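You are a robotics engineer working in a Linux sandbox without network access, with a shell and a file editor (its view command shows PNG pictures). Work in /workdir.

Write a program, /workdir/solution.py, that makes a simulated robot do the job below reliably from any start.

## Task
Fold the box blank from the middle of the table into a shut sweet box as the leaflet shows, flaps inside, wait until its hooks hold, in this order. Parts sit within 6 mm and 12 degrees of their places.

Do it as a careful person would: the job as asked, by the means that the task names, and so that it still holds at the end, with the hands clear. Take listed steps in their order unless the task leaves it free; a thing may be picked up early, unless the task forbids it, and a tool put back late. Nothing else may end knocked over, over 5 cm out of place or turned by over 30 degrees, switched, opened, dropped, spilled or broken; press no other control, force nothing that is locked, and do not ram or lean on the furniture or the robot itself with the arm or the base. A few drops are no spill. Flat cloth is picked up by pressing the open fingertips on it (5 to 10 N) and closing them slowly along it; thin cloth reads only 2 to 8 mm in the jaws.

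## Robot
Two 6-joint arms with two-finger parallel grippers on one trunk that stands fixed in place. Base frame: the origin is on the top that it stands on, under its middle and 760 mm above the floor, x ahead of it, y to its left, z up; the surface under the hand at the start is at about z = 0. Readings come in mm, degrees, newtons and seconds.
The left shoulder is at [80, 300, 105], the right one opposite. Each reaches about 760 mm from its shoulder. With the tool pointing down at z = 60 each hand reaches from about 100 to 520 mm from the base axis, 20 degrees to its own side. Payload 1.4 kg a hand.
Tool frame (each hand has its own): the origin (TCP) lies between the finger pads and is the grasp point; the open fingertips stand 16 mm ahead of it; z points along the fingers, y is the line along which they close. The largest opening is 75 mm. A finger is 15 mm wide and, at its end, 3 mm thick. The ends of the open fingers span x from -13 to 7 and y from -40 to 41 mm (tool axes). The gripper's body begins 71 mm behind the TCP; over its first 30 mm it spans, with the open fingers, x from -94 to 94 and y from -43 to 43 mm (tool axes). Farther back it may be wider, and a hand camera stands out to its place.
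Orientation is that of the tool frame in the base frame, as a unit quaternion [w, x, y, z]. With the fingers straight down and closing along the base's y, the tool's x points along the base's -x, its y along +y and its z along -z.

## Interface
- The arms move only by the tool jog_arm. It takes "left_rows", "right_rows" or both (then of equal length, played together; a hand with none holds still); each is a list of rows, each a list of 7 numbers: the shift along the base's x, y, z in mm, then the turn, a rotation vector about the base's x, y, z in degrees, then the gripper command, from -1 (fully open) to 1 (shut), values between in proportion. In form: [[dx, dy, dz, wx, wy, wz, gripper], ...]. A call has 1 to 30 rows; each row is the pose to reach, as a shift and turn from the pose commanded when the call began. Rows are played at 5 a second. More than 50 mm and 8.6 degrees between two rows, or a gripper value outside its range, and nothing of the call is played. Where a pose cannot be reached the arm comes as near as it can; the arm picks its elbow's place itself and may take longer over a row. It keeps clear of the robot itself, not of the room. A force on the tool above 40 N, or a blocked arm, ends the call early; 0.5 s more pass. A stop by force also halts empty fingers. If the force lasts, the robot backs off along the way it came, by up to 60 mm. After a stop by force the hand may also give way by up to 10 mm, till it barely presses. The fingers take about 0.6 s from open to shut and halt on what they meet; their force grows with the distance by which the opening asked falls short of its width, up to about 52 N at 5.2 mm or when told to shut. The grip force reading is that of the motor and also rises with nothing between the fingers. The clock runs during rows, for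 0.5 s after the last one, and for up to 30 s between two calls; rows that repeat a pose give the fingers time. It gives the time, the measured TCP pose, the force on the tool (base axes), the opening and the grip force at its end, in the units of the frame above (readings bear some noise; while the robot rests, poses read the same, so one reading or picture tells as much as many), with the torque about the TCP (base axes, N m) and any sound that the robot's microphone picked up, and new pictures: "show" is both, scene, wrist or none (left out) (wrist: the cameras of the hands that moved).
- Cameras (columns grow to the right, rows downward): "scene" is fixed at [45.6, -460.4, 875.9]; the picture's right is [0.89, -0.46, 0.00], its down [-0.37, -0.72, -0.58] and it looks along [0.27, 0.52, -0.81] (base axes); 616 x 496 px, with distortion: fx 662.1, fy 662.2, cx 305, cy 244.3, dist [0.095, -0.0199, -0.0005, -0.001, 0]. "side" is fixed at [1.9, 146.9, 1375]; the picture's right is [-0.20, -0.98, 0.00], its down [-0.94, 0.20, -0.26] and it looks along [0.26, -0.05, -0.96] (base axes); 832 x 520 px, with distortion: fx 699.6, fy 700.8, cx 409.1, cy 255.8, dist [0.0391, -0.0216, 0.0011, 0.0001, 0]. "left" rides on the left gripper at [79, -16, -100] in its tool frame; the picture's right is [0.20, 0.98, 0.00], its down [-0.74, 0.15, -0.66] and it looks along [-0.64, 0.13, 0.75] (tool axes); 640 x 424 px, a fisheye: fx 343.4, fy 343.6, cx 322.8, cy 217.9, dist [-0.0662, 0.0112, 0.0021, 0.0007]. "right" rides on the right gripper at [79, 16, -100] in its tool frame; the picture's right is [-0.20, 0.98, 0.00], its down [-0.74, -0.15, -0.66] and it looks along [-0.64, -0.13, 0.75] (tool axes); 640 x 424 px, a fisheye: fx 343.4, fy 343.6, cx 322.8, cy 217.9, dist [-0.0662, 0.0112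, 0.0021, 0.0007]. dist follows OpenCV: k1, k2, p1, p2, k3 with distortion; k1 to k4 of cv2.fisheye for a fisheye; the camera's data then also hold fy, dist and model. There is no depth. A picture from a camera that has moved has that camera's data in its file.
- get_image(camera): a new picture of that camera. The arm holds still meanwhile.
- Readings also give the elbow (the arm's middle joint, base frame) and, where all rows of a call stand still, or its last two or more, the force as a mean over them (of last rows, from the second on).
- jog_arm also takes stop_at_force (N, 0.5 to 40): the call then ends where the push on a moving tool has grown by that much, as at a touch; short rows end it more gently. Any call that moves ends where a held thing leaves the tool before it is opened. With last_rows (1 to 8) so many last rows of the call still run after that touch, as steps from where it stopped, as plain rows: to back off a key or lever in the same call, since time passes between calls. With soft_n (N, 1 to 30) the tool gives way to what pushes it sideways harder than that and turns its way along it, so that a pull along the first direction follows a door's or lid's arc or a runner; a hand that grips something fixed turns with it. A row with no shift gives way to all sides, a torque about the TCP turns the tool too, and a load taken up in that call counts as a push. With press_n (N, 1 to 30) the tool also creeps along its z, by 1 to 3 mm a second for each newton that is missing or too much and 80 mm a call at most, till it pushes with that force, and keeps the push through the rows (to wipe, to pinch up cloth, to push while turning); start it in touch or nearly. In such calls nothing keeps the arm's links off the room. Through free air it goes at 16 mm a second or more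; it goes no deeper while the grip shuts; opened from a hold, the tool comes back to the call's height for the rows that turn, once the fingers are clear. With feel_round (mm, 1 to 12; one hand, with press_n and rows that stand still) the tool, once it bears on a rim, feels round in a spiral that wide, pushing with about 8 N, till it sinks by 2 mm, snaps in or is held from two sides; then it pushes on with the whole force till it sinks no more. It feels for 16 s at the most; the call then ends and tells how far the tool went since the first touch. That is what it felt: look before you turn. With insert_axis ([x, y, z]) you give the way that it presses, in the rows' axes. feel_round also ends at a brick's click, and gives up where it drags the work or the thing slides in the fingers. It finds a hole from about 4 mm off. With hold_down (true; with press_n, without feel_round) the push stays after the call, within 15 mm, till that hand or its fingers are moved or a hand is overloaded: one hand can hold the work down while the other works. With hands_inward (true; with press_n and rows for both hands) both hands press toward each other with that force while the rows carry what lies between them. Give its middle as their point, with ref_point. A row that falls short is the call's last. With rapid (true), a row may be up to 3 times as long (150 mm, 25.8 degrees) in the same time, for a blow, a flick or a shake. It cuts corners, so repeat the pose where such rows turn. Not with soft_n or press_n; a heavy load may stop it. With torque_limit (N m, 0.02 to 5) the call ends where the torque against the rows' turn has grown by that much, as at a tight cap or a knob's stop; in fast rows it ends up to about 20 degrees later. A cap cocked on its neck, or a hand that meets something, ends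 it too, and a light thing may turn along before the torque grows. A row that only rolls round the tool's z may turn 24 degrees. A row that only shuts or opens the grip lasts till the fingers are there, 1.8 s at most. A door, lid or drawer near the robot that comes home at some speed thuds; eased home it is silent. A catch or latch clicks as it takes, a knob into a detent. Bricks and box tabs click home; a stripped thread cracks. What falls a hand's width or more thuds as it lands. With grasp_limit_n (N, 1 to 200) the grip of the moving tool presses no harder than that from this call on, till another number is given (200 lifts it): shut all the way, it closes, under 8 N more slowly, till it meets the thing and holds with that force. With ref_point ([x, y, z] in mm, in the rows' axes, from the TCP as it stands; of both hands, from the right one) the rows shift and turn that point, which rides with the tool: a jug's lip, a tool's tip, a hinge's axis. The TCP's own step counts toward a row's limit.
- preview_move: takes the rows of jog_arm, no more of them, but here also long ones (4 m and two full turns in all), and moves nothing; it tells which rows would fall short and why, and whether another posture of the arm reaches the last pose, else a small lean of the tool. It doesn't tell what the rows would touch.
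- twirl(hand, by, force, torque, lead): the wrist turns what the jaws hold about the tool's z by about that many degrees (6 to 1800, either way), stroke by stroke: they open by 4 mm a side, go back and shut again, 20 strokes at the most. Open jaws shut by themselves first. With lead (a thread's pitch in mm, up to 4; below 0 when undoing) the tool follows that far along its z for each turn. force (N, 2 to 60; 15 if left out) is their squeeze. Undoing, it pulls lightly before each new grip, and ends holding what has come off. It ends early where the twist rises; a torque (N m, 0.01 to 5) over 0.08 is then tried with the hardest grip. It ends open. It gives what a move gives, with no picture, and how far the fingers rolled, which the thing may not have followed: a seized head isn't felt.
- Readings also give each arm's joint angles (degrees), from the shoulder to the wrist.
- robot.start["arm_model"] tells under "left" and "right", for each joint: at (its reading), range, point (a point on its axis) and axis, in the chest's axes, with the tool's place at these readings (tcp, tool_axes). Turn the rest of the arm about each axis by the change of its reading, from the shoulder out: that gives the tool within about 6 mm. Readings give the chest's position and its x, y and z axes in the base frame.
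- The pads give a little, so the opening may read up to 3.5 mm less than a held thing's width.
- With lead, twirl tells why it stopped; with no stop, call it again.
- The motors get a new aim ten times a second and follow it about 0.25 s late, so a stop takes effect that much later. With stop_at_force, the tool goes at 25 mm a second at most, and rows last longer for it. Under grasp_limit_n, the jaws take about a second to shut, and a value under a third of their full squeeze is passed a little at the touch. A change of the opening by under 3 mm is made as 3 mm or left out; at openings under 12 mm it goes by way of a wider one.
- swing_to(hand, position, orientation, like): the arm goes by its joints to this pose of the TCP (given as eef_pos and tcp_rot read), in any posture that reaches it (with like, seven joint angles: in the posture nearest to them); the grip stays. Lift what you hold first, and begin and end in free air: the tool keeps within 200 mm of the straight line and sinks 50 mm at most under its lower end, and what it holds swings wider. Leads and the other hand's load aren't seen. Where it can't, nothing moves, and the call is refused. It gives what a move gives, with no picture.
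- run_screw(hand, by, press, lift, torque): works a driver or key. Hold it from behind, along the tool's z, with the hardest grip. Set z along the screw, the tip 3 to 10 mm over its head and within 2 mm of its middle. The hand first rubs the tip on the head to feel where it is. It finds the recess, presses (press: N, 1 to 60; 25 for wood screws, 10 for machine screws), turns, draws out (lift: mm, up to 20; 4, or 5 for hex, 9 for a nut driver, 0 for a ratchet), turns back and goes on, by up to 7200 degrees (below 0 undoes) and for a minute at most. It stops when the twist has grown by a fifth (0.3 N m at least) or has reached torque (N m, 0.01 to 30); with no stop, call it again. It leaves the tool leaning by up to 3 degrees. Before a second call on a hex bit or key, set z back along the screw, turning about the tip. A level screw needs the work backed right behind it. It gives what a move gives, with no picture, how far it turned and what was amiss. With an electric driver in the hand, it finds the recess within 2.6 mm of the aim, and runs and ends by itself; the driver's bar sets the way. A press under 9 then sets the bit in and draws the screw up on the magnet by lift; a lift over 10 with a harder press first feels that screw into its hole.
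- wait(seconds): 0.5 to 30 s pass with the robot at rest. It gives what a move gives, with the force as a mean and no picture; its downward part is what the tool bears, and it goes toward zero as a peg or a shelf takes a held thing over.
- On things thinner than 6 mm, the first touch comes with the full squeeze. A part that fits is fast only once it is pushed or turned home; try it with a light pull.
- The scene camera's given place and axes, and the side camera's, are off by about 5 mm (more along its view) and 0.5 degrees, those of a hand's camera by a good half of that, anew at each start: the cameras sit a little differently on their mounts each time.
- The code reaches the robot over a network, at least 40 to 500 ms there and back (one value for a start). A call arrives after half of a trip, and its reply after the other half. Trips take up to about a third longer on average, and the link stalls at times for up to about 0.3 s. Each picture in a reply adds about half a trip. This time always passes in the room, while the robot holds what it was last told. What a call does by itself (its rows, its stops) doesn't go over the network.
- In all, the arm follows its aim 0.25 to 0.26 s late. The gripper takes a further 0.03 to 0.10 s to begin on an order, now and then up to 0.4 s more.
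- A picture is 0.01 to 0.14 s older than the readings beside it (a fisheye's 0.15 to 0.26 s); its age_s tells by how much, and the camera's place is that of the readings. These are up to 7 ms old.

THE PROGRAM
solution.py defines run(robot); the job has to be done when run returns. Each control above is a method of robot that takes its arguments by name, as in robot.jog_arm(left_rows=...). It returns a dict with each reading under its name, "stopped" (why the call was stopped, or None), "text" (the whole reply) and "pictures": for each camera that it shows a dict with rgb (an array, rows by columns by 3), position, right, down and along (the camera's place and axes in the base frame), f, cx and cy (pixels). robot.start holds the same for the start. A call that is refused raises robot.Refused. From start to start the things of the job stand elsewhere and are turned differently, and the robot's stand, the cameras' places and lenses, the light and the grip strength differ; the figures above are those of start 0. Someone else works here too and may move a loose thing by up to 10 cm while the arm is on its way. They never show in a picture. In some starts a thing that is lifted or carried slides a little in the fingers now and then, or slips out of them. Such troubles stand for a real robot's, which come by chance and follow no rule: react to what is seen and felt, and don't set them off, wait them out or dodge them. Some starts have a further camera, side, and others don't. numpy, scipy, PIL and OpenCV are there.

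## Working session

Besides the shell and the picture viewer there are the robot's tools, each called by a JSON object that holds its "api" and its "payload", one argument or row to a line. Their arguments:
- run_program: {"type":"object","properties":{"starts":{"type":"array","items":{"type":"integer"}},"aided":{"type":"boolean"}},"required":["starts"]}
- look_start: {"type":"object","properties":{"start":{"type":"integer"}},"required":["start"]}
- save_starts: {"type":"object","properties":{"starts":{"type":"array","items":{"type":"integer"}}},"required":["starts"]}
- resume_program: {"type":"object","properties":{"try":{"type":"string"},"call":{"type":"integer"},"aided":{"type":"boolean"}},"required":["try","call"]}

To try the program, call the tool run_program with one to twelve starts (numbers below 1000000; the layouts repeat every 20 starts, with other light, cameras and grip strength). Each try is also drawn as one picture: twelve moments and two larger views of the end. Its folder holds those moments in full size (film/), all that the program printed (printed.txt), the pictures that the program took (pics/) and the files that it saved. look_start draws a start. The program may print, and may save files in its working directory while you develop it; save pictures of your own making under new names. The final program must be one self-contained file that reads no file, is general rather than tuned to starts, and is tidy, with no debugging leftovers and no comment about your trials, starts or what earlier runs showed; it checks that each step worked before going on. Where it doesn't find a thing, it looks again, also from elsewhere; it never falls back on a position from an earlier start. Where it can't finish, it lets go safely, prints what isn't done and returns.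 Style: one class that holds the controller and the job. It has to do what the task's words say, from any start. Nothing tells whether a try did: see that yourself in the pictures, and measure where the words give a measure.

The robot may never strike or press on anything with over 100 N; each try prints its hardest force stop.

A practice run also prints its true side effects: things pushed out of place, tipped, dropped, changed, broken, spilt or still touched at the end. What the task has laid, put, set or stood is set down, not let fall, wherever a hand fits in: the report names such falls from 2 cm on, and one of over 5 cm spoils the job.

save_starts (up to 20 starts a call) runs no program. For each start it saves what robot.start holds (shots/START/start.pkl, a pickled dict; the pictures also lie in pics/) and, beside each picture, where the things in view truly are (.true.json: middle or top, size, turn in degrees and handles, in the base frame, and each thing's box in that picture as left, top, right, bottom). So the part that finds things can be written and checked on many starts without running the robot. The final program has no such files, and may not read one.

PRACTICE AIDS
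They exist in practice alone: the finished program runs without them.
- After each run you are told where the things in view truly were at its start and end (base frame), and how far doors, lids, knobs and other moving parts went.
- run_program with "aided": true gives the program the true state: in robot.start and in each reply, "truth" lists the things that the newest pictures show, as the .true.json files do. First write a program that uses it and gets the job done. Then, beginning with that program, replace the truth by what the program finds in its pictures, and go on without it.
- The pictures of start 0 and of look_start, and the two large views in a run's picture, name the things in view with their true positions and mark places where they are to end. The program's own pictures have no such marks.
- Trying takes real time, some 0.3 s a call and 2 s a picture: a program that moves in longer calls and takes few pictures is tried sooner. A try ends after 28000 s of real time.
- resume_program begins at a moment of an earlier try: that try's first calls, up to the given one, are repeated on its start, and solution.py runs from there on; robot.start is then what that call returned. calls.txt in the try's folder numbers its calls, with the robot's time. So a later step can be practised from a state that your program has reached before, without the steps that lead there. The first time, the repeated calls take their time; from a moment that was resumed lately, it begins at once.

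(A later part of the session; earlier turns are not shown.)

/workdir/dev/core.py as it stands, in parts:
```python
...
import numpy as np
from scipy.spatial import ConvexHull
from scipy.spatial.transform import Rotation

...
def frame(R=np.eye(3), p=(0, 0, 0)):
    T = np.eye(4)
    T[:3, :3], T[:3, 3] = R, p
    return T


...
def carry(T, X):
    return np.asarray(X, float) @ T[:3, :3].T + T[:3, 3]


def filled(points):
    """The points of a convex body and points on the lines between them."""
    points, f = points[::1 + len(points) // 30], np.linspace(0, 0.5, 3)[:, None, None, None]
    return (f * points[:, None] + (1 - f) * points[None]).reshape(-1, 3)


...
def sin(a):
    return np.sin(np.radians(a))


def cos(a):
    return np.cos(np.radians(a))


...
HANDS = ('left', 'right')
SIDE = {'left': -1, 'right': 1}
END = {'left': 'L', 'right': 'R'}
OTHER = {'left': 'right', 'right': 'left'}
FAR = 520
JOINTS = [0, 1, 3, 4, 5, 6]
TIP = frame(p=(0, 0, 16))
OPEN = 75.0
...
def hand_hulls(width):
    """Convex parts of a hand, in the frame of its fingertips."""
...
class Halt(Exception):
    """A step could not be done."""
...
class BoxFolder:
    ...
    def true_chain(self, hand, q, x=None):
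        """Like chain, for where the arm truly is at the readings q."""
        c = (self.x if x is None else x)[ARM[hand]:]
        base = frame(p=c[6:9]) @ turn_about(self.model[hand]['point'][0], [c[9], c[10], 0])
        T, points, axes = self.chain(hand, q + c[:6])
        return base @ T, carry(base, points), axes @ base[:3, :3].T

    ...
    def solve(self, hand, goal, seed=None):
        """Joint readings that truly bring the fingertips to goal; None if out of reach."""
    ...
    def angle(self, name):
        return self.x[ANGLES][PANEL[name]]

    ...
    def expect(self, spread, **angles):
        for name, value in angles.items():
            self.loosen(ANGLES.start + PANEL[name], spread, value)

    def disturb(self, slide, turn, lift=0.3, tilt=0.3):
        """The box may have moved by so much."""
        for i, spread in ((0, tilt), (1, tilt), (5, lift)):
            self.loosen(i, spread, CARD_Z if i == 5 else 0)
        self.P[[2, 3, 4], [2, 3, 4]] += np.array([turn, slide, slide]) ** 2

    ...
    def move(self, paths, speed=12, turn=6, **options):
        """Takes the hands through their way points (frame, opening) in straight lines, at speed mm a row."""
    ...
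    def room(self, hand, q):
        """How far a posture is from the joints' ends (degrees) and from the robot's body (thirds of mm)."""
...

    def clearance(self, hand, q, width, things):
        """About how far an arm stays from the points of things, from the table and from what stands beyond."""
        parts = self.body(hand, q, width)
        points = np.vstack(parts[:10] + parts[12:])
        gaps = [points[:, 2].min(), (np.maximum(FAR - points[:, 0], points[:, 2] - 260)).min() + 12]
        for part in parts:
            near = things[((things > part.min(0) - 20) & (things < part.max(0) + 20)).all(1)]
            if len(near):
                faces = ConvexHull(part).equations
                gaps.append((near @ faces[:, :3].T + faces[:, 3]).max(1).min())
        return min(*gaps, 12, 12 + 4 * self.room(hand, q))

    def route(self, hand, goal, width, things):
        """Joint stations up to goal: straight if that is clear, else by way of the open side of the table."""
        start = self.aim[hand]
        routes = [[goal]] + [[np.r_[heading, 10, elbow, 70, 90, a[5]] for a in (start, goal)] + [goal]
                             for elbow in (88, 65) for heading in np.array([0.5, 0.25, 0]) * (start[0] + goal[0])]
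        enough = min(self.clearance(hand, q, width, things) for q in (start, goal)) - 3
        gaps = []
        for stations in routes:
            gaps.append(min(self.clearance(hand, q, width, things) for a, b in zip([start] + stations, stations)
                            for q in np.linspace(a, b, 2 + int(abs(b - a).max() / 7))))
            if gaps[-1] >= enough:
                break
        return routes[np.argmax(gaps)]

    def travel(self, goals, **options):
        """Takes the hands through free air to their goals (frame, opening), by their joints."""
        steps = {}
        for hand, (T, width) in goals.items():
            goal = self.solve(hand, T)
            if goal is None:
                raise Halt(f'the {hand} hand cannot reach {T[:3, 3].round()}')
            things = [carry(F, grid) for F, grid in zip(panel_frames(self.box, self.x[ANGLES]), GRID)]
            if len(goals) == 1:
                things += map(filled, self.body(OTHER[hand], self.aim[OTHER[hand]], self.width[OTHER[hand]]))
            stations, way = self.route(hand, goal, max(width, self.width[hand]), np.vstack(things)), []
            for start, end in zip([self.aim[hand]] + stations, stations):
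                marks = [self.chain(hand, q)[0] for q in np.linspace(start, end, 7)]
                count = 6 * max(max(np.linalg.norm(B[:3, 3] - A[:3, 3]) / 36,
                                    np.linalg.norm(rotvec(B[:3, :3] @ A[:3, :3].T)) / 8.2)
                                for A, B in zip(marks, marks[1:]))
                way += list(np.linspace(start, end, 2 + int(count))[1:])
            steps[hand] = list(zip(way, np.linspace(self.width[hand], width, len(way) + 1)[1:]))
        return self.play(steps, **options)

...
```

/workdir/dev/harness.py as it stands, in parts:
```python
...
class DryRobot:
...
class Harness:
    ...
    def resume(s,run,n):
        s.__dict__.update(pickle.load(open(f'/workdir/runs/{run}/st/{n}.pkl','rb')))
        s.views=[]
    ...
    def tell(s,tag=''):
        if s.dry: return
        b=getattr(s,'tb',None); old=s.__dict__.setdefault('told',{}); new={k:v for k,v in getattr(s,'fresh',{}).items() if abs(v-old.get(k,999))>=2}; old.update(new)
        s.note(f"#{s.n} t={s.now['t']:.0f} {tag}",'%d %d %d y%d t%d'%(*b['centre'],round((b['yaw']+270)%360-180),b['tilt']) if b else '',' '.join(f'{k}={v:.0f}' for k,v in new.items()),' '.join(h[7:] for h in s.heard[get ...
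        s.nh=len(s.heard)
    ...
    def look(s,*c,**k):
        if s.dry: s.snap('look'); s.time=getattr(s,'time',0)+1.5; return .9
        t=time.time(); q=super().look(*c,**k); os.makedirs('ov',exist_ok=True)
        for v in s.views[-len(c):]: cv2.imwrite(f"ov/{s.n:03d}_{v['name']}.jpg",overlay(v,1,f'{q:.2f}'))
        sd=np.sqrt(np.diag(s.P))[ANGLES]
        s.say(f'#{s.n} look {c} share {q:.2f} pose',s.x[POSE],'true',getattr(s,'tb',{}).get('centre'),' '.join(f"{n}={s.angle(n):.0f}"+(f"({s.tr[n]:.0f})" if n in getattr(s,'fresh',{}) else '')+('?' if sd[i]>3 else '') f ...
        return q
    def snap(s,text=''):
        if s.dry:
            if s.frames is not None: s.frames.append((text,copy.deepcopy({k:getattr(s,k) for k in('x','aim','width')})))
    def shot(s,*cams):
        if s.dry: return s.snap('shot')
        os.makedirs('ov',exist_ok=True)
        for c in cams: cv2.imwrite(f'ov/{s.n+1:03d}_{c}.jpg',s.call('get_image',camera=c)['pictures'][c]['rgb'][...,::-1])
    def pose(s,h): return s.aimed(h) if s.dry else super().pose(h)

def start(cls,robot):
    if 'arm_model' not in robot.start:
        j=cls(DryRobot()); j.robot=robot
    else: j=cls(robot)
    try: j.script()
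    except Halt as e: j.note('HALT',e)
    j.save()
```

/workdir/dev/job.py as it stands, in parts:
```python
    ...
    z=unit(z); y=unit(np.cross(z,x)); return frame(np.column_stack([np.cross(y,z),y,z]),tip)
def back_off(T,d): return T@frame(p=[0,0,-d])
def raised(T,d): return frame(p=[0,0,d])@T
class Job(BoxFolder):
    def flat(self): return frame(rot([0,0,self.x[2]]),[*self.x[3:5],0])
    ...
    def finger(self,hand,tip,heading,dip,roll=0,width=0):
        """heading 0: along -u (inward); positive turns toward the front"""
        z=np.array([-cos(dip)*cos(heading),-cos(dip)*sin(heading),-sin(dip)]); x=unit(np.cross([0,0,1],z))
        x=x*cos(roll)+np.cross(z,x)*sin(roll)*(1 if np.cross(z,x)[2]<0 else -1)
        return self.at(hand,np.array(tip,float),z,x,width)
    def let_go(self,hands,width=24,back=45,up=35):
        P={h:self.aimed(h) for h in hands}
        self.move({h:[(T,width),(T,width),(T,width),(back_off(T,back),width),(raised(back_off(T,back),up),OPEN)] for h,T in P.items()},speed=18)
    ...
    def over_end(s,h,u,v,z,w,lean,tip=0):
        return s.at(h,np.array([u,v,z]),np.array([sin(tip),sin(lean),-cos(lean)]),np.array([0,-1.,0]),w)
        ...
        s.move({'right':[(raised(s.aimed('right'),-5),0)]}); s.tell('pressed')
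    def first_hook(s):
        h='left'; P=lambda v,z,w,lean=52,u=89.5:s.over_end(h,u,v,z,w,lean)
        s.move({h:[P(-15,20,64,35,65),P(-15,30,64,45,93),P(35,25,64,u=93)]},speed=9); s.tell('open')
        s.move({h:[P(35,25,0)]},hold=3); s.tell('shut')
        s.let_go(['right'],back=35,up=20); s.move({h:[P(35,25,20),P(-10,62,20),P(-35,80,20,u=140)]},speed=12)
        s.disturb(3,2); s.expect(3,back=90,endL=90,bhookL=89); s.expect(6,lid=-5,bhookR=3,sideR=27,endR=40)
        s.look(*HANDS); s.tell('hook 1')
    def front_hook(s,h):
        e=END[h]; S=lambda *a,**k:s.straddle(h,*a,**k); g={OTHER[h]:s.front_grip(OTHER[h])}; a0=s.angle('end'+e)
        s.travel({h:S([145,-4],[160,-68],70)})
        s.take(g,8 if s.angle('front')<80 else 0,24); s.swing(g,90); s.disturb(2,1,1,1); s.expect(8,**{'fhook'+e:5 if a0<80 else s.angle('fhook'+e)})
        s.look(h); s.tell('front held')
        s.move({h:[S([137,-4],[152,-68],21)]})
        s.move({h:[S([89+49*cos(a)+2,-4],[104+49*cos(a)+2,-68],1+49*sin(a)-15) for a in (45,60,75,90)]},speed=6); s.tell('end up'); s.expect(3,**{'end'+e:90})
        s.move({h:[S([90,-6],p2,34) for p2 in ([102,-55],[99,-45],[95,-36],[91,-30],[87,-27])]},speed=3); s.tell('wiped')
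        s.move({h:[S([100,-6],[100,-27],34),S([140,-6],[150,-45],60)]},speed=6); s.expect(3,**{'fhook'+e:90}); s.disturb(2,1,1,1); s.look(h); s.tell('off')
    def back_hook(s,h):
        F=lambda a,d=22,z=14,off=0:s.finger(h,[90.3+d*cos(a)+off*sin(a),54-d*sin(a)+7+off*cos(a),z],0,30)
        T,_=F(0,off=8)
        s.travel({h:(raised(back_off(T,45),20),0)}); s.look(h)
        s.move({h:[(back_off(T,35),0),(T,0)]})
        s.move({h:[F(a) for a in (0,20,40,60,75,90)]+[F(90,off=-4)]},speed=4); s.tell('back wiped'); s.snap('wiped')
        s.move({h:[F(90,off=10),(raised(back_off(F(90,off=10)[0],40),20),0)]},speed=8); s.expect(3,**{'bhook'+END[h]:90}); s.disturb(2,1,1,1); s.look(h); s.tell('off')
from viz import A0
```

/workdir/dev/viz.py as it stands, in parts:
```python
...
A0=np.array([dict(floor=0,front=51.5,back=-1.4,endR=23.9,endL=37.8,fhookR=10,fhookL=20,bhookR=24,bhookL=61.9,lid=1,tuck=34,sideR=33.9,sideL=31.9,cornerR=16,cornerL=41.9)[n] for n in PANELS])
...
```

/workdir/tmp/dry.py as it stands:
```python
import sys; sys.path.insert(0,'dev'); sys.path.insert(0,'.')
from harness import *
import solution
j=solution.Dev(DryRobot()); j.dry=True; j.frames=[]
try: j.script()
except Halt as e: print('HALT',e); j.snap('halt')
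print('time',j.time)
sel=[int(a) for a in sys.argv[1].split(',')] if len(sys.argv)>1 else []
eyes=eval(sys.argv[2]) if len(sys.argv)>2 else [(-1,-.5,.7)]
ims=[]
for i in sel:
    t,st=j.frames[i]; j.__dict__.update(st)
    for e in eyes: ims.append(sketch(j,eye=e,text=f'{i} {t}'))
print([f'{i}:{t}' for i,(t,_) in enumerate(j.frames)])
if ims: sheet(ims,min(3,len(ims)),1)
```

{"api": "resume_program", "payload": {
  "try": "runs/019_start0",
  "call": 63,
  "aided": true
}}

```text
start 0: the program ran to its end; ended at 154 s after 16 calls; force stops 0; side effects: none; picture: runs/022_start0/film.png
truly, at the start (base frame, mm): box blank middle [290.0, -10.0, 1.0], turned -81.0 degrees; far front hook tab middle [426.0, 342.0, 26.0], turned to 20.0 degrees (shut 90.0, open 0.0); far lid corner tab middle [359.0, 224.0, 14.0], turned to 16.0 degrees (shut 90.0, open 0.0); far front hook tab middle [355.0, 400.0, 12.0], turned to -0.0 degrees (shut 90.0, open 0.0); far end wall middle [478.0, 396.0, 25.0], turned to 22.0 degrees (shut 90.0, open 0.0); front wall middle [342.0, 408.0, 20.0], turned to 13.0 degrees (shut 90.0, open 0.0); near lid corner tab middle [343.0, 399.0, 3.0], turned to 0.0 degrees (shut 90.0, open 0.0); near lid corner tab middle [334.0, 395.0, 2.0], turned to 0.0 degrees (shut 90.0, open 0.0); near lid corner tab middle [337.0, 410.0, 4.0], turned to 0.0 degrees (shut 90.0, open 0.0); mobile phone middle [311.0, -378.0, 5.0], turned -93.0 degrees; far lid side flap middle [367.0, 161.0, 11.0], turned to 33.9 degrees (shut 90.0, open 0.0); near lid corner tab middle [300.0, 392.0, 1.0], turned to 0.0 degrees (shut 90.0, open 0.0); tuck flap middle [256.0, 210.0, 9.0], turned to 34.0 degrees (shut 90.0, open 0.0); box blank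 middle [392.0, 468.0, 16.0], turned -130.0 degrees; near lid side flap middle [603.0, -261.0, 139.0], turned to 88.7 degrees (shut 90.0, open 0.0); front wall middle [322.0, 462.0, 14.0], turned to -0.0 degrees (shut 90.0, open 0.0)
truly, at the end (base frame, mm): box blank middle [257.0, -24.0, 1.0], turned -170.0 degrees; near end wall middle [239.0, 78.0, 20.0], turned to 51.9 degrees (shut 90.0, open 0.0); near front hook tab middle [176.0, 70.0, 22.0], turned to 16.7 degrees (shut 90.0, open 0.0); far end wall middle [276.0, -131.0, 16.0], turned to 37.8 degrees (shut 90.0, open 0.0); near back hook tab middle [315.0, 88.0, 15.0], turned to 57.4 degrees (shut 90.0, open 0.0); far back hook tab middle [352.0, -117.0, 3.0], turned to 6.1 degrees (shut 90.0, open 0.0); far front hook tab middle [210.0, -142.0, 19.0], turned to 1.5 degrees (shut 90.0, open 0.0); far lid side flap middle [429.0, -98.0, 17.0], turned to 27.1 degrees (shut 90.0, open 0.0); near lid side flap middle [393.0, 101.0, 21.0], turned to 45.7 degrees (shut 90.0, open 0.0); front wall middle [189.0, -36.0, 20.0], turned to 52.5 degrees (shut 90.0, open 0.0); back wall middle [335.0, -10.0, 1.0], turned to -0.0 degrees (shut 90.0, open 0.0); far lid corner tab middle [491.0, -87.0, 31.0], turned to 15.5 degrees (shut 90.0, open 0.0); lid middle [411.0, 3.0, 8.0], turned to 8.4 degrees (shut 90.0, open 0.0); near lid corner tab middle [451.0, 112.0, 36.0], turned to 40.8 degrees (shut 90.0, open 0.0); mobile phone middle [311.0, -378.0, 5.0], turned -93.0 degrees; far lid side flap middle [558.0, -111.0, 137.0], turned to 88.7 degrees (shut 90.0, open 0.0)
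truly, parts that move: far front hook tab turns from 90 (shut) to 0 (open) degrees: 20 at the start, 20 to 20 on the way, 20 at the end; far lid corner tab turns from 90 (shut) to 0 (open) degrees: 16 at the start, 15.5 to 16 on the way, 15.5 at the end; far front hook tab turns from 90 (shut) to 0 (open) degrees: -0 at the start, -0 to -0 on the way, -0 at the end; far end wall turns from 90 (shut) to 0 (open) degrees: 22 at the start, 22 to 40.6 on the way, 37.8 at the end; front wall turns from 90 (shut) to 0 (open) degrees: 13 at the start, 13 to 13 on the way, 13 at the end; near lid corner tab turns from 90 (shut) to 0 (open) degrees: 0 at the start, 0 to 0 on the way, 0 at the end; near lid corner tab turns from 90 (shut) to 0 (open) degrees: 0 at the start, 0 to 0 on the way, 0 at the end; near lid corner tab turns from 90 (shut) to 0 (open) degrees: 0 at the start, 0 to 0 on the way, 0 at the end
#65 t=128 pinned 272 -3 1 y-90 t0 endL=87 
#66 t=131 half 272 -3 1 y-90 t0 sideR=35 back=48 
#68 t=134 forked 273 -2 1 y-89 t0 back=42 lid=4 sideL=30 
#70 t=138 back up 274 -3 2 y-89 t1 sideR=26 endL=90 bhookR=0 back=91 endR=38 lid=-8 
#71 t=140 pressed 275 -2 1 y-88 t0  
#72 t=143 open 271 1 1 y-89 t0  
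#73 t=145 shut 268 1 2 y-92 t1 bhookL=91 sideR=23 sideL=86 bhookR=6 back=75 lid=11 
#78 t=152 hook 1 257 -24 1 y-80 t0 endL=52 bhookL=57 sideR=27 sideL=46 back=-0 lid=8
```

```bash
cd /workdir; sed -n 1,32p runs/022_start0/full.txt | cut -c1-220 | grep -v "^==" | tail -14; ls runs/022_start0/film; python - <<'E'
import cv2,glob,numpy as np
f=sorted(glob.glob('/workdir/runs/022_start0/film/*'))
ims=[cv2.imread(x) for x in f if any(k in x for k in ('13','14'))][-3:]
print([i.shape for i in ims])
cv2.imwrite('/workdir/tmp/m.png',np.hstack([cv2.resize(i[60:380,120:480],None,fx=1.5,fy=1.5) for i in ims]))
E
```

```text
      T: [273.0, -2.0, 1.0] sideR=37 endL=88 fhookL=17 cornerR=16 bhookR=23 front=54 bhookL=59 back=42 lid=4 endR=40 tuck=30 sideL=30 fhookR=2
    > heard: thud, thud
#70 t=138.5 swing:46 | r at [108.8  51.3  95.3] err [ 3.   5.2 -0.4] [ 0.6 -0.5 -1.5] F [ 1.5  5.4 -0.6] w 0.3
      T: [274.0, -3.0, 2.0] sideR=26 endL=90 fhookL=17 bhookL=58 cornerR=16 front=53 bhookR=0 back=91 endR=38 sideL=29 lid=-8 fhookR=2 tuck=30 cornerL=41
#71 t=139.5 pin:121 | r at [108.6  53.   93.3] err [2.7 6.9 2.6] [ 1.3 -0.2 -1.4] F [1.9 0.6 1. ] w 0.3
      T: [275.0, -2.0, 1.0] sideR=26 endL=90 fhookL=17 bhookL=58 cornerR=16 front=53 bhookR=0 endR=38 back=91 sideL=29 lid=-6 fhookR=2 tuck=30 cornerL=41
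#72 t=142.9 first_hook:124 | l at [-93.   35.   24.8] err [-0.1 -0.   0.9] [0.2 0.  0. ] F [3.  1.1 2.1] w 64.7
      T: [271.0, 1.0, 1.0] bhookL=58 sideR=24 endL=89 cornerR=16 sideL=29 bhookR=1 back=90 fhookL=17 endR=38 lid=-6 front=53 cornerL=41 fhookR=2 tuck=30
    > heard: thud, thud
#73 t=144.9 first_hook:125 | l at [-91.2  33.8  23.6] err [-1.8 -1.2 -0.3] [-0.4 -0.1  0.1] F [-5.5 -3.   0.1] w 1.6
      T: [268.0, 1.0, 2.0] bhookL=91 sideR=23 endL=90 cornerR=16 sideL=86 bhookR=6 fhookL=17 back=75 endR=38 lid=11 front=53 cornerL=41 tuck=30 fhookR=2
#74 t=147.3 let_go:57 | r at [136.6  34.8 123.6] err [ 0.2 -0.3 -0.2] [-0.1 -0.1 -0.2] F [-0.   0.3 -3. ] w 74.6
      T: [271.0, -1.0, 1.0] bhookL=91 endL=90 sideR=27 cornerR=16 sideL=85 fhookL=17 back=75 bhookR=6 lid=12 endR=38 front=53 cornerL=41 fhookR=2 tuck=30
#75 t=150.6 first_hook:126 | l at [-139.1  -34.6   78.7] err [ 0.6  0.4 -0.4] [ 0.3 -0.2 -0.2] F [2.3 0.8 0.7] w 20.3
00_122s.png
01_122s.png
02_131s.png
03_131s.png
04_138s.png
05_138s.png
06_147s.png
07_147s.png
08_153s.png
09_153s.png
10_154s.png
11_154s.png
[(400, 640, 3), (400, 640, 3), (400, 640, 3)]
```

```bash
cd /workdir; python - <<'E'
import cv2,glob,numpy as np
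f=sorted(glob.glob('/workdir/runs/022_start0/film/*'))
ims=[cv2.imread(f[i]) for i in (4,6)]
cv2.imwrite('/workdir/tmp/m.png',np.hstack([cv2.resize(i[60:340,170:470],None,fx=2,fy=2,interpolation=cv2.INTER_CUBIC) for i in ims]))
E
```

```text
(no output)
```

View /workdir/tmp/m.png

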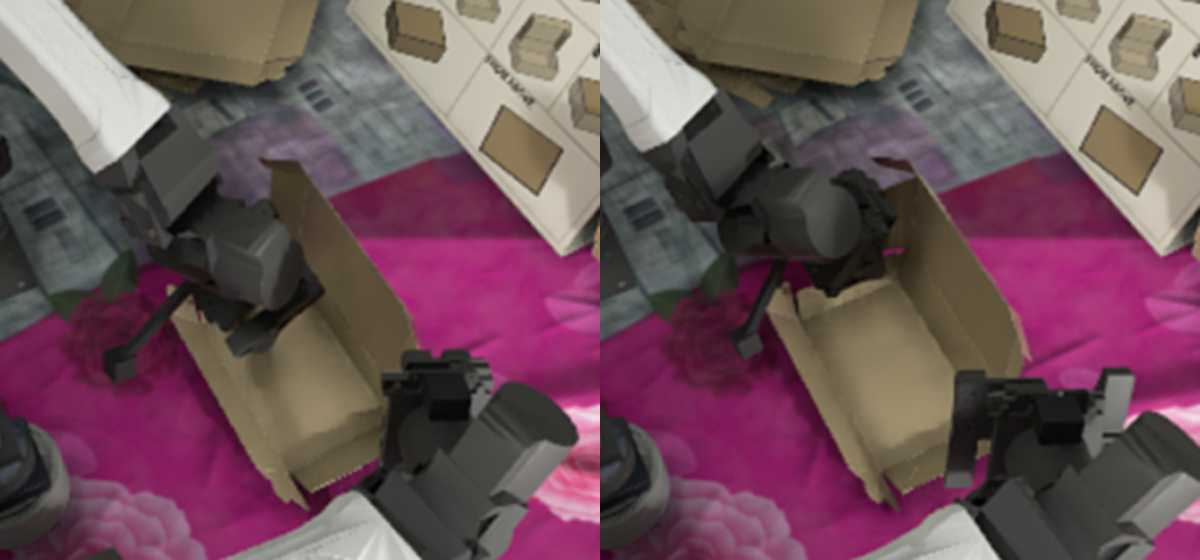

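```bash
cd /workdir; python - <<'E'
s=open('dev/job.py').read()
a=s.index("    def first_hook(s):"); b=s.index("    def front_hook(s,h):")
s=s[:a]+'''    def first_hook(s):
        h='left'; s.move({'right':[(frame(p=s.flat()[:3,:3]@[0,-2,-3])@s.pose('right'),0)]})
        s.move({h:[s.over_end(h,63,-15,20,62,30),s.over_end(h,66,-25,70,62,30)]},speed=14); s.tell('unpinned')
        s.disturb(2,1,1,1); s.expect(3,back=90,endL=88); s.expect(6,lid=-7,bhookR=3,sideR=25,endR=40)
        s.back_hook(h)
        s.let_go(['right'],back=35,up=20); s.disturb(3,2); s.expect(2,back=90,endL=90,bhookL=89); s.expect(5,lid=-5)
        s.look(*HANDS); s.tell('hook 1')
'''+s[b:]
a=s.index("    def back_hook(s,h):"); b=s.index("from viz import A0")
s=s[:a]+'''    def back_hook(s,h):
        name='bhook'+END[h]
        F=lambda a,d=25,z=14,off=0:s.finger(h,[90.3+d*cos(a)+off*sin(a),54-d*sin(a)+7+off*cos(a),z],0,30)
        T,_=F(s.angle(name),off=10)
        s.travel({h:(raised(back_off(T,45),20),0)}); s.look(h); a0=s.angle(name); T,_=F(a0,off=10)
        s.move({h:[(back_off(T,25),0),(T,0)]})
        s.move({h:[F(a) for a in np.linspace(a0,90,2+int((90-a0)/20))]+[F(90,off=-4)]},speed=4,hold=2); s.tell('back wiped'); s.snap('wiped')
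        s.move({h:[F(90,off=10),(raised(back_off(F(90,off=10)[0],40),20),0)]},speed=10); s.expect(3,**{name:90}); s.disturb(2,1,1,1); s.look(h); s.tell('off')
'''+s[b:]
open('dev/job.py','w').write(s)
E
cat > solution.py <<'E'
import sys; sys.path.insert(0,'/workdir/dev')
from harness import *
from job import *
class Dev(Harness,Job):
    def script(s):
        s.resume('022_start0',71)
        s.first_hook(); s.shot('scene')
        if not s.dry and s.tr['back']<80: return
        s.front_hook('left'); s.let_go(['right']); s.front_hook('right'); s.back_hook('right')
        s.let_go(['left']); s.tell('end')
def run(robot): start(Dev,robot)
E
python tmp/dry.py | head -14
```

```text
  first_hook:123 r rows 1 margin 26 l.f/table=-3 l.f/floor=-1 l.f/endL=1 r.f/sideR=2 l.f/sideL=7 r.f/cornerR=11 r.rack/cornerR=11
  first_hook:124 l rows 6 margin 40 r.f/sideR=2 l.f/endL=4 l.f/cornerL=4 l.f/floor=5 l.f/table=7 l.f/sideL=7 l.rack/cornerL=8 r.f/cornerR=11 r.rack/cornerR=11
  back_hook:142 l rows 26 margin 18 l.f/tuck=0 l.rack/PILE=1 r.f/sideR=1 l.f/cornerL=4 r.f/cornerR=11 r.rack/cornerR=11
  back_hook:143 l rows 6 margin 27 l.rack/PILE=-18 l.motor/PILE=-6 r.f/sideR=1 l.f/PILE=2 l.f/bhookL=6 r.f/cornerR=11 r.rack/cornerR=11
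  back_hook:144 l rows 9 margin 27 l.rack/PILE=-11 l.motor/PILE=-3 l.f/bhookL=-2 l.f/endL=-1 r.f/sideR=1 l.f/back=7 l.rack/sideL=8 l.w5/PILE=9 l.f/floor=9
  back_hook:145 l rows 8 margin 27 l.rack/PILE=-8 l.motor/PILE=-2 l.f/bhookL=-1 r.f/sideR=1 l.f/endL=3 l.w5/PILE=10 l.f/floor=10 l.f/back=11 r.f/cornerR=11
  let_go:57 r rows 7 margin 26 l.rack/PILE=-2 r.f/sideR=6
  front_hook:131 l rows 13 margin 21 l.rack/PILE=-2 l.cam/PILE=0 l.f/PILE=9
  take:38 r rows 20 margin 18 l.cam/PILE=2
  take:40 r rows 6 margin 12 l.cam/PILE=2 r.f/front=5 r.f/table=12
  take:41 r rows 1 margin 12 r.f/front=-3 l.cam/PILE=2 r.rack/front=7
  swing:46 r rows 6 margin 15 r.f/front=-4 l.cam/PILE=2 r.rack/front=5
  front_hook:134 l rows 5 margin 22 l.cam/PILE=-32 l.stalk/PILE=-23 r.f/front=-0 r.rack/front=5 l.cam/table=8 l.rack/PILE=11
  front_hook:135 l rows 11 margin 27 l.cam/PILE=-32 l.stalk/PILE=-23 r.f/front=-0 l.f/endL=2 r.rack/front=5 l.cam/table=8
```

```bash
cd /workdir; sed -i 's/s.over_end(h,66,-25,70,62,30)\]/s.over_end(h,66,-40,70,62,42)]/' dev/job.py; python tmp/dry.py | sed -n 2,3p
```

```text
  first_hook:124 l rows 6 margin 42 r.f/sideR=2 l.f/endL=4 l.f/floor=5 l.f/table=7 l.f/sideL=7 r.f/cornerR=11 r.rack/cornerR=11
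  back_hook:142 l rows 27 margin 18 l.rack/PILE=1 r.f/sideR=1 l.f/tuck=2 r.f/cornerR=11 r.rack/cornerR=11
```

```bash
cd /workdir; cat > tmp/t.py <<'E'
import sys; sys.path.insert(0,'dev'); sys.path.insert(0,'.')
from harness import *
import solution, core
j=solution.Dev(DryRobot()); j.dry=True; j.frames=[]
old=core.BoxFolder.route
def route(self,hand,goal,width,things):
    r=old(self,hand,goal,width,things); st=[self.aim[hand]]+r
    print(hand,np.round(st),[round(self.clearance(hand,q,width,things)) for a,b in zip(st,st[1:]) for q in np.linspace(a,b,2+int(abs(b-a).max()/7))])
    raise Halt('x')
core.BoxFolder.route=route
try: j.script()
except Halt as e: pass
E
python tmp/t.py
```

```text
  first_hook:123 r rows 1 margin 26 l.f/table=-3 l.f/floor=-1 l.f/endL=1 r.f/sideR=2 l.f/sideL=7 r.f/cornerR=11 r.rack/cornerR=11
  first_hook:124 l rows 6 margin 42 r.f/sideR=2 l.f/endL=4 l.f/floor=5 l.f/table=7 l.f/sideL=7 r.f/cornerR=11 r.rack/cornerR=11
left [[ 73.  -8. 124.  46. 128.  64.]
 [ 36.  10.  65.  70.  90.  64.]
 [ 36.  10.  65.  70.  90.  -5.]
 [ -1.  13. 123.  42.  29.  -5.]] [12, 12, 12, 12, 12, 4, 4, 8, 12, 12, 12, 12, 12, 12, 12, 12, 12, 12, 12, 12, 12, 12, 12, 12, 12, 12, 12, 12, 10, 8, 12]
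```

```bash
cd /workdir; python - <<'E'
s=open('dev/core.py').read()
a=s.index("    def route(self"); b=s.index("    def travel(self")
s=s[:a]+'''    def route(self, hand, goal, width, things):
        """Joint stations up to goal: a short way through scattered postures that keeps clear of things."""
        start, chance = self.aim[hand], np.random.default_rng(0)
        posts = [start, goal]
        for q, back, up in itertools.product((start, goal), (0, 50, 110), (0, 70)):
            posts.append(self.solve(hand, raised(back_off(self.true_chain(hand, q)[0], back), up), q))
        posts = [q for q in posts if q is not None]
        for a, b in chance.integers(len(posts), size=(40, 2)):
            between = posts[a] + chance.random() * (posts[b] - posts[a])
            posts.append(between + chance.normal([-8, -4, -12, 8, 0, 0], [12, 5, 10, 10, 10, 10]))
        posts = np.array(posts)
        cost, tried = abs(posts[:, None] - posts).max(2) + 10, set()
        while len(tried) < 80:
            before, way = dijkstra(cost, indices=0, return_predecessors=True)[1], [1]
            while way[-1]:
                way.append(before[way[-1]])
            fresh = {(min(leg), max(leg)) for leg in zip(way, way[1:])} - tried
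            if not fresh:
                break
            for a, b in fresh:
                marks = np.linspace(posts[a], posts[b], 3 + int(cost[a, b] / 6))[1:-1]
                cost[a, b] = cost[b, a] = cost[a, b] + sum((12 - self.clearance(hand, q, width, things)) ** 2 for q in marks)
            tried |= fresh
        else:
            known = np.full(cost.shape, np.inf)
            for a, b in tried:
                known[a, b] = known[b, a] = cost[a, b]
            before, way = dijkstra(known, indices=0, return_predecessors=True)[1], [1]
            while way[-1]:
                way.append(before[way[-1]])
        return list(posts[way[-2::-1]])

'''+s[b:]
s=s.replace("from scipy.spatial import ConvexHull\n","from scipy.sparse.csgraph import dijkstra\nfrom scipy.spatial import ConvexHull\n")
s=s.replace('''def filled(points):''','''def back_off(T, distance):
    return T @ frame(p=[0, 0, -distance])


def raised(T, height):
    return frame(p=[0, 0, height]) @ T


def filled(points):''')
# simpler form of the search
a=s.index("        while len(tried) < 80:"); b=s.index("    def travel(self")
s=s[:a]+'''        best = (np.inf, [1, 0])
        while len(tried) < 80:
            before, way = dijkstra(cost, indices=0, return_predecessors=True)[1], [1]
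            while way[-1]:
                way.append(before[way[-1]])
            legs = {(min(leg), max(leg)) for leg in zip(way, way[1:])}
            for a, b in legs - tried:
                marks = np.linspace(posts[a], posts[b], 3 + int(cost[a, b] / 6))[1:-1]
                cost[[a, b], [b, a]] += sum((12 - self.clearance(hand, q, width, things)) ** 2 for q in marks)
            best = min(best, (sum(cost[leg] for leg in legs), way))
            if legs <= tried:
                break
            tried |= legs
        return list(posts[best[1][-2::-1]])

'''+s[b:]
open('dev/core.py','w').write(s)
s=open('dev/job.py').read()
s=s.replace("def back_off(T,d): return T@frame(p=[0,0,-d])\ndef raised(T,d): return frame(p=[0,0,d])@T\n","")
open('dev/job.py','w').write(s)
E
time python tmp/t.py | tail -5; time python tmp/dry.py | grep -E "back_hook:142|front_hook:131|take:36|time"
```

```text
  first_hook:121 r rows 1 margin 26 l.f/table=-3 l.f/floor=-1 l.f/endL=1 r.f/sideR=2 l.f/sideL=7 r.f/cornerR=11 r.rack/cornerR=11
  first_hook:122 l rows 6 margin 42 r.f/sideR=2 l.f/endL=4 l.f/floor=5 l.f/table=7 l.f/sideL=7 r.f/cornerR=11 r.rack/cornerR=11
left [[ 73.  -8. 124.  46. 128.  64.]
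 [ 31.  -9. 107.  78. 101.  41.]
 [ -1.  13. 123.  42.  29.  -5.]] [12, 12, 12, 5, 1, 12, 12, 12, 12, 12, 12, 12, 12, 12, 12, 8, 8, 9, 12]
  back_hook:142 l rows 9 margin 27 l.rack/PILE=-11 l.motor/PILE=-3 l.f/bhookL=-2 l.f/endL=-1 r.f/sideR=1 l.f/back=7 l.rack/sideL=8 l.w5/PILE=9 l.f/floor=9
  take:36 r rows 10 margin 20 l.cam/PILE=2
  take:36 l rows 6 margin 33 
  back_hook:142 r rows 15 margin 26 r.f/bhookR=-4 r.f/endR=-1 l.f/front=-0 l.rack/front=5 r.rack/bhookR=6 r.f/back=7 r.rack/sideR=7 r.f/sideR=9 r.f/floor=10
time 92.49999999999996
real	0m6.605s
user	0m6.734s
sys	0m0.064s

real	0m12.216s
user	0m12.390s
sys	0m0.030s
```

```bash
cd /workdir; python - <<'E'
s=open('dev/core.py').read()
s=s.replace("near = things[((things > part.min(0) - 20) & (things < part.max(0) + 20)).all(1)]","near = things[((things > part.min(0) - ROOMY) & (things < part.max(0) + ROOMY)).all(1)]")
s=s.replace("return min(*gaps, 12, 12 + 4 * self.room(hand, q))","return min(*gaps, ROOMY, 10 + 5 * self.room(hand, q))")
s=s.replace("FAR = 520\n","FAR = 520\nROOMY = 25\n")
s=s.replace("3 + int(cost[a, b] / 6))[1:-1]","2 + int(cost[a, b] / 5))[1:-1]")
s=s.replace("sum((12 - self.clearance(hand, q, width, things)) ** 2 for q in marks)","sum((ROOMY - self.clearance(hand, q, width, things)) ** 3 / 80 for q in marks)")
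open('dev/core.py','w').write(s)
E
time python tmp/t.py | tail -5; grep -n "s.travel\|self.travel" dev/job.py | cut -c1-20; time python tmp/dry.py | grep -E "back_hook:140|front_hook:129|take:36|time"
```

```text
  first_hook:121 r rows 1 margin 26 l.f/table=-3 l.f/floor=-1 l.f/endL=1 r.f/sideR=2 l.f/sideL=7 r.f/cornerR=11 r.rack/cornerR=11
  first_hook:122 l rows 6 margin 42 r.f/sideR=2 l.f/endL=4 l.f/floor=5 l.f/table=7 l.f/sideL=7 r.f/cornerR=11 r.rack/cornerR=11
left [[ 73.  -8. 124.  46. 128.  64.]
 [-18. -14.  91.  79.  29.   7.]
 [ -1.  13. 123.  42.  29.  -5.]] [13, 15, 15, 15, 9, 6, 4, 4, 8, 15, 25, 25, 25, 25, 25, 25, 25, 25, 25, 25, 25, 25, 13]
30:            self.
36:        self.trav
76:            self.
129:        s.travel
140:        s.travel
  back_hook:140 l rows 20 margin 9 l.rack/PILE=1 r.f/sideR=1 l.f/cornerL=1 l.rack/cornerL=9 l.rack/tuck=9 r.f/cornerR=11 r.rack/cornerR=11
  front_hook:129 l rows 20 margin 9 l.cam/PILE=2 l.rack/PILE=7
  take:36 r rows 12 margin 20 l.cam/PILE=2
  front_hook:129 r rows 8 margin 18 l.cam/PILE=-8 l.stalk/PILE=6
  take:36 l rows 13 margin -0 
  back_hook:140 r rows 16 margin 14 l.f/front=-0 l.rack/front=5
time 96.69999999999996
real	0m7.349s
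user	0m7.507s
sys	0m0.038s

real	0m24.125s
user	0m24.299s
sys	0m0.028s
```

```bash
cd /workdir; python - <<'E'
s=open('dev/core.py').read()
a=s.index("    def clearance(self"); b=s.index("    def travel(self")
s=s[:a]+'''    def clearance(self, hand, q, shape, things):
        """About how far an arm, whose hand has this shape, stays from things, the table and what stands beyond."""
        T, points, _ = self.true_chain(hand, q)
        eye, wrist = carry(T, [[89, 18 * SIDE[hand], -127], [-44, 0, -135]])
        arm = np.linspace(points[2:], [*points[3:], wrist], 6).reshape(-1, 3)
        spots, radii = np.vstack([carry(T, shape), eye, arm]), np.r_[np.full(len(shape), 3), 22, np.full(len(arm), 38)]
        gaps = [things.query(spots, distance_upper_bound=70)[0], spots[:, 2] + 10,
                np.maximum(FAR - spots[:, 0], spots[:, 2] - 260) + 12]
        return min((np.array(gaps) - radii).min(), ROOMY, 10 + 5 * self.room(hand, q))

    def route(self, hand, goal, width, things):
        """Joint stations up to goal: a short way through scattered postures that keeps clear of things."""
        shape = np.vstack([filled(hull) for hull in hand_hulls(width)])
        shape, things = shape[np.unique((shape / 12).round(), axis=0, return_index=True)[1]], KDTree(things)

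        def risk(q):
            return (ROOMY - self.clearance(hand, q, shape, things)) ** 3 / 80

        ends, chance = [self.aim[hand], goal], np.random.default_rng(0)
        posts = [self.solve(hand, raised(back_off(self.true_chain(hand, q)[0], back), up), q)
                 for q, back, up in itertools.product(ends, (0, 50, 110), (0, 70))]
        posts = [q for q in posts if q is not None]
        for a, b in chance.integers(len(posts), size=(60, 2)):
            between = posts[a] + chance.random() * (posts[b] - posts[a])
            posts.append(between + chance.normal([-8, -4, -12, 8, 0, 0], [12, 5, 10, 10, 10, 10]))
        posts = np.array(ends + [q for q in posts if risk(q) < 5])
        cost, tried, best = abs(posts[:, None] - posts).max(2) + 10, set(), (np.inf, [1, 0])
        while len(tried) < 150:
            before, way = dijkstra(cost, indices=0, return_predecessors=True)[1], [1]
            while way[-1]:
                way.append(before[way[-1]])
            legs = {(min(leg), max(leg)) for leg in zip(way, way[1:])}
            for a, b in legs - tried:
                cost[[a, b], [b, a]] += sum(map(risk, np.linspace(posts[a], posts[b], 2 + int(cost[a, b] / 5))[1:-1]))
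            best = min(best, (sum(cost[leg] for leg in legs), way))
            if legs <= tried:
                break
            tried |= legs
        return list(posts[best[1][-2::-1]])

'''+s[b:]
s=s.replace("import ConvexHull","import KDTree")
open('dev/core.py','w').write(s)
E
cat > tmp/t.py <<'E'
import sys; sys.path.insert(0,'dev'); sys.path.insert(0,'.')
from harness import *
import solution, core
j=solution.Dev(DryRobot()); j.dry=True; j.frames=[]
old=core.BoxFolder.route
def route(self,hand,goal,width,things):
    t=time.time(); r=old(self,hand,goal,width,things); t=time.time()-t; st=[self.aim[hand]]+r
    shape = np.vstack([filled(hull) for hull in hand_hulls(width)]); K=KDTree(things)
    print('ROUTE',hand,len(st),f'{t:.1f}s',[round(self.clearance(hand,q,shape,K)) for a,b in zip(st,st[1:]) for q in np.linspace(a,b,2+int(abs(b-a).max()/7))])
    return r
core.BoxFolder.route=route
try: j.script()
except Halt as e: print(e)
E
python tmp/t.py | grep -A1 ROUTE
```

```text
ROUTE left 5 0.9s [14, 25, 25, 25, 25, 25, 11, 14, 25, 25, 25, 25, 25, 25, 25, 25, 25, 25, 25, 25, 25, 25, 25, 12]
  back_hook:140 l rows 16 margin 6 l.rack/PILE=1 r.f/sideR=1 r.f/cornerR=11 r.rack/cornerR=11
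--
ROUTE left 3 0.3s [-1, 25, 25, 25, 25, 25, 25, 25, 25, 25, 25, 25, 25, 25, 25, 25, 25, 25]
  front_hook:129 l rows 20 margin 21 l.cam/PILE=2 l.rack/PILE=2 l.f/PILE=8
ROUTE right 3 0.1s [25, 25, 20, 25, 25, 25, 25, 25, 25, 25, 25, 25, 25, 25]
  take:36 r rows 8 margin 20 l.cam/PILE=2
--
ROUTE right 2 0.1s [25, 25, 25, 25, 25, 23, 24, 25, 25, 25]
  front_hook:129 r rows 4 margin 18 l.cam/PILE=-8 l.stalk/PILE=6
ROUTE left 3 0.2s [14, 25, 25, 25, 25, 25, 25, 21, 20, 17, 21, 21]
  take:36 l rows 7 margin 24 l.cam/PILE=-6 l.stalk/PILE=8
--
ROUTE right 3 0.1s [25, 25, 25, 25, 25, 25, 25, 25, 25, 25, 25, 25, 25, 25, 25, 25]
  back_hook:140 r rows 17 margin 14 l.f/front=-0 l.rack/front=5
```

{"api": "resume_program", "payload": {
  "try": "runs/022_start0",
  "call": 71,
  "aided": true
}}

```text
start 0: the program ran to its end; ended at 241 s after 55 calls; force stops 0; side effects: none; picture: runs/023_start0/film.png
truly, at the start (base frame, mm): box blank middle [290.0, -10.0, 1.0], turned -81.0 degrees; far front hook tab middle [426.0, 342.0, 26.0], turned to 20.0 degrees (shut 90.0, open 0.0); far lid corner tab middle [359.0, 224.0, 14.0], turned to 16.0 degrees (shut 90.0, open 0.0); far front hook tab middle [355.0, 400.0, 12.0], turned to -0.0 degrees (shut 90.0, open 0.0); far end wall middle [478.0, 396.0, 25.0], turned to 22.0 degrees (shut 90.0, open 0.0); front wall middle [342.0, 408.0, 20.0], turned to 13.0 degrees (shut 90.0, open 0.0); near lid corner tab middle [343.0, 399.0, 3.0], turned to 0.0 degrees (shut 90.0, open 0.0); near lid corner tab middle [334.0, 395.0, 2.0], turned to 0.0 degrees (shut 90.0, open 0.0); near lid corner tab middle [337.0, 410.0, 4.0], turned to 0.0 degrees (shut 90.0, open 0.0); mobile phone middle [311.0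, -378.0, 5.0], turned -93.0 degrees; far lid side flap middle [367.0, 161.0, 11.0], turned to 33.9 degrees (shut 90.0, open 0.0); near lid corner tab middle [300.0, 392.0, 1.0], turned to 0.0 degrees (shut 90.0, open 0.0); tuck flap middle [256.0, 210.0, 9.0], turned to 34.0 degrees (shut 90.0, open 0.0); box blank middle [392.0, 468.0, 16.0], turned -130.0 degrees; near lid side flap middle [603.0, -261.0, 139.0], turned to 88.7 degrees (shut 90.0, open 0.0); front wall middle [322.0, 462.0, 14.0], turned to -0.0 degrees (shut 90.0, open 0.0)
truly, at the end (base frame, mm): box blank middle [278.0, 36.0, 1.0], turned 178.0 degrees; far back hook tab middle [328.0, -73.0, 23.0], turned to 2.2 degrees (shut 90.0, open 0.0); far lid side flap middle [327.0, -68.0, 105.0], turned to 25.7 degrees (shut 90.0, open 0.0); front wall middle [208.0, 39.0, 19.0], turned to 48.2 degrees (shut 90.0, open 0.0); far end wall middle [275.0, -69.0, 19.0], turned to 47.2 degrees (shut 90.0, open 0.0); near front hook tab middle [222.0, 141.0, 26.0], turned to 45.0 degrees (shut 90.0, open 0.0); near end wall middle [281.0, 126.0, 25.0], turned to 89.6 degrees (shut 90.0, open 0.0); lid middle [338.0, 34.0, 103.0], turned to -5.6 degrees (shut 90.0, open 0.0); near lid side flap middle [334.0, 137.0, 105.0], turned to 27.8 degrees (shut 90.0, open 0.0); near back hook tab middle [318.0, 126.0, 24.0], turned to 88.6 degrees (shut 90.0, open 0.0); far lid corner tab middle [330.0, -69.0, 170.0], turned to 15.3 degrees (shut 90.0, open 0.0); near lid corner tab middle [330.0, 134.0, 167.0], turned to 40.3 degrees (shut 90.0, open 0.0); tuck flap middle [338.0, 34.0, 170.0], turned to 28.1 degrees (shut 90.0, open 0.0); far front hook tab middle [206.0, -69.0, 18.0], turned to 1.5 degrees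 (shut 90.0, open 0.0); back wall middle [333.0, 35.0, 26.0], turned to 89.5 degrees (shut 90.0, open 0.0); mobile phone middle [311.0, -378.0, 5.0], turned -93.0 degrees
truly, parts that move: far front hook tab turns from 90 (shut) to 0 (open) degrees: 20 at the start, 20 to 20 on the way, 20 at the end; far lid corner tab turns from 90 (shut) to 0 (open) degrees: 16 at the start, 15.3 to 16 on the way, 15.3 at the end; far front hook tab turns from 90 (shut) to 0 (open) degrees: -0 at the start, -0 to -0 on the way, -0 at the end; far end wall turns from 90 (shut) to 0 (open) degrees: 22 at the start, 22 to 55.6 on the way, 47.2 at the end; front wall turns from 90 (shut) to 0 (open) degrees: 13 at the start, 13 to 13 on the way, 13 at the end; near lid corner tab turns from 90 (shut) to 0 (open) degrees: 0 at the start, 0 to 0 on the way, 0 at the end; near lid corner tab turns from 90 (shut) to 0 (open) degrees: 0 at the start, 0 to 0 on the way, 0 at the end; near lid corner tab turns from 90 (shut) to 0 (open) degrees: 0 at the start, 0 to 0 on the way, 0 at the end
#73 t=142 unpinned 275 -2 1 y-88 t0  
#78 t=155 back wiped 275 -3 1 y-87 t0 bhookL=90 lid=-5 
#81 t=158 off 274 -2 1 y-87 t0  
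#85 t=162 hook 1 274 -1 1 y-87 t0  
#95 t=182 front held 276 0 1 y-87 t0 front=89 
#97 t=187 end up 276 0 1 y-87 t0 tuck=29 
#98 t=190 wiped 277 0 1 y-88 t0 fhookL=90 
#101 t=194 off 277 0 1 y-88 t0 fhookL=46 
#111 t=209 front held 286 -1 1 y-85 t0 front=48 
#113 t=214 end up 278 28 1 y-94 t0 endR=56 bhookR=3 
#114 t=218 wiped 279 30 1 y-94 t0 endR=53 
#117 t=222 off 279 30 1 y-94 t0  
#122 t=234 back wiped 278 36 1 y-92 t0 endR=47 
#125 t=238 off 278 36 1 y-92 t0  
#126 t=241 end 278 36 1 y-92 t0
```

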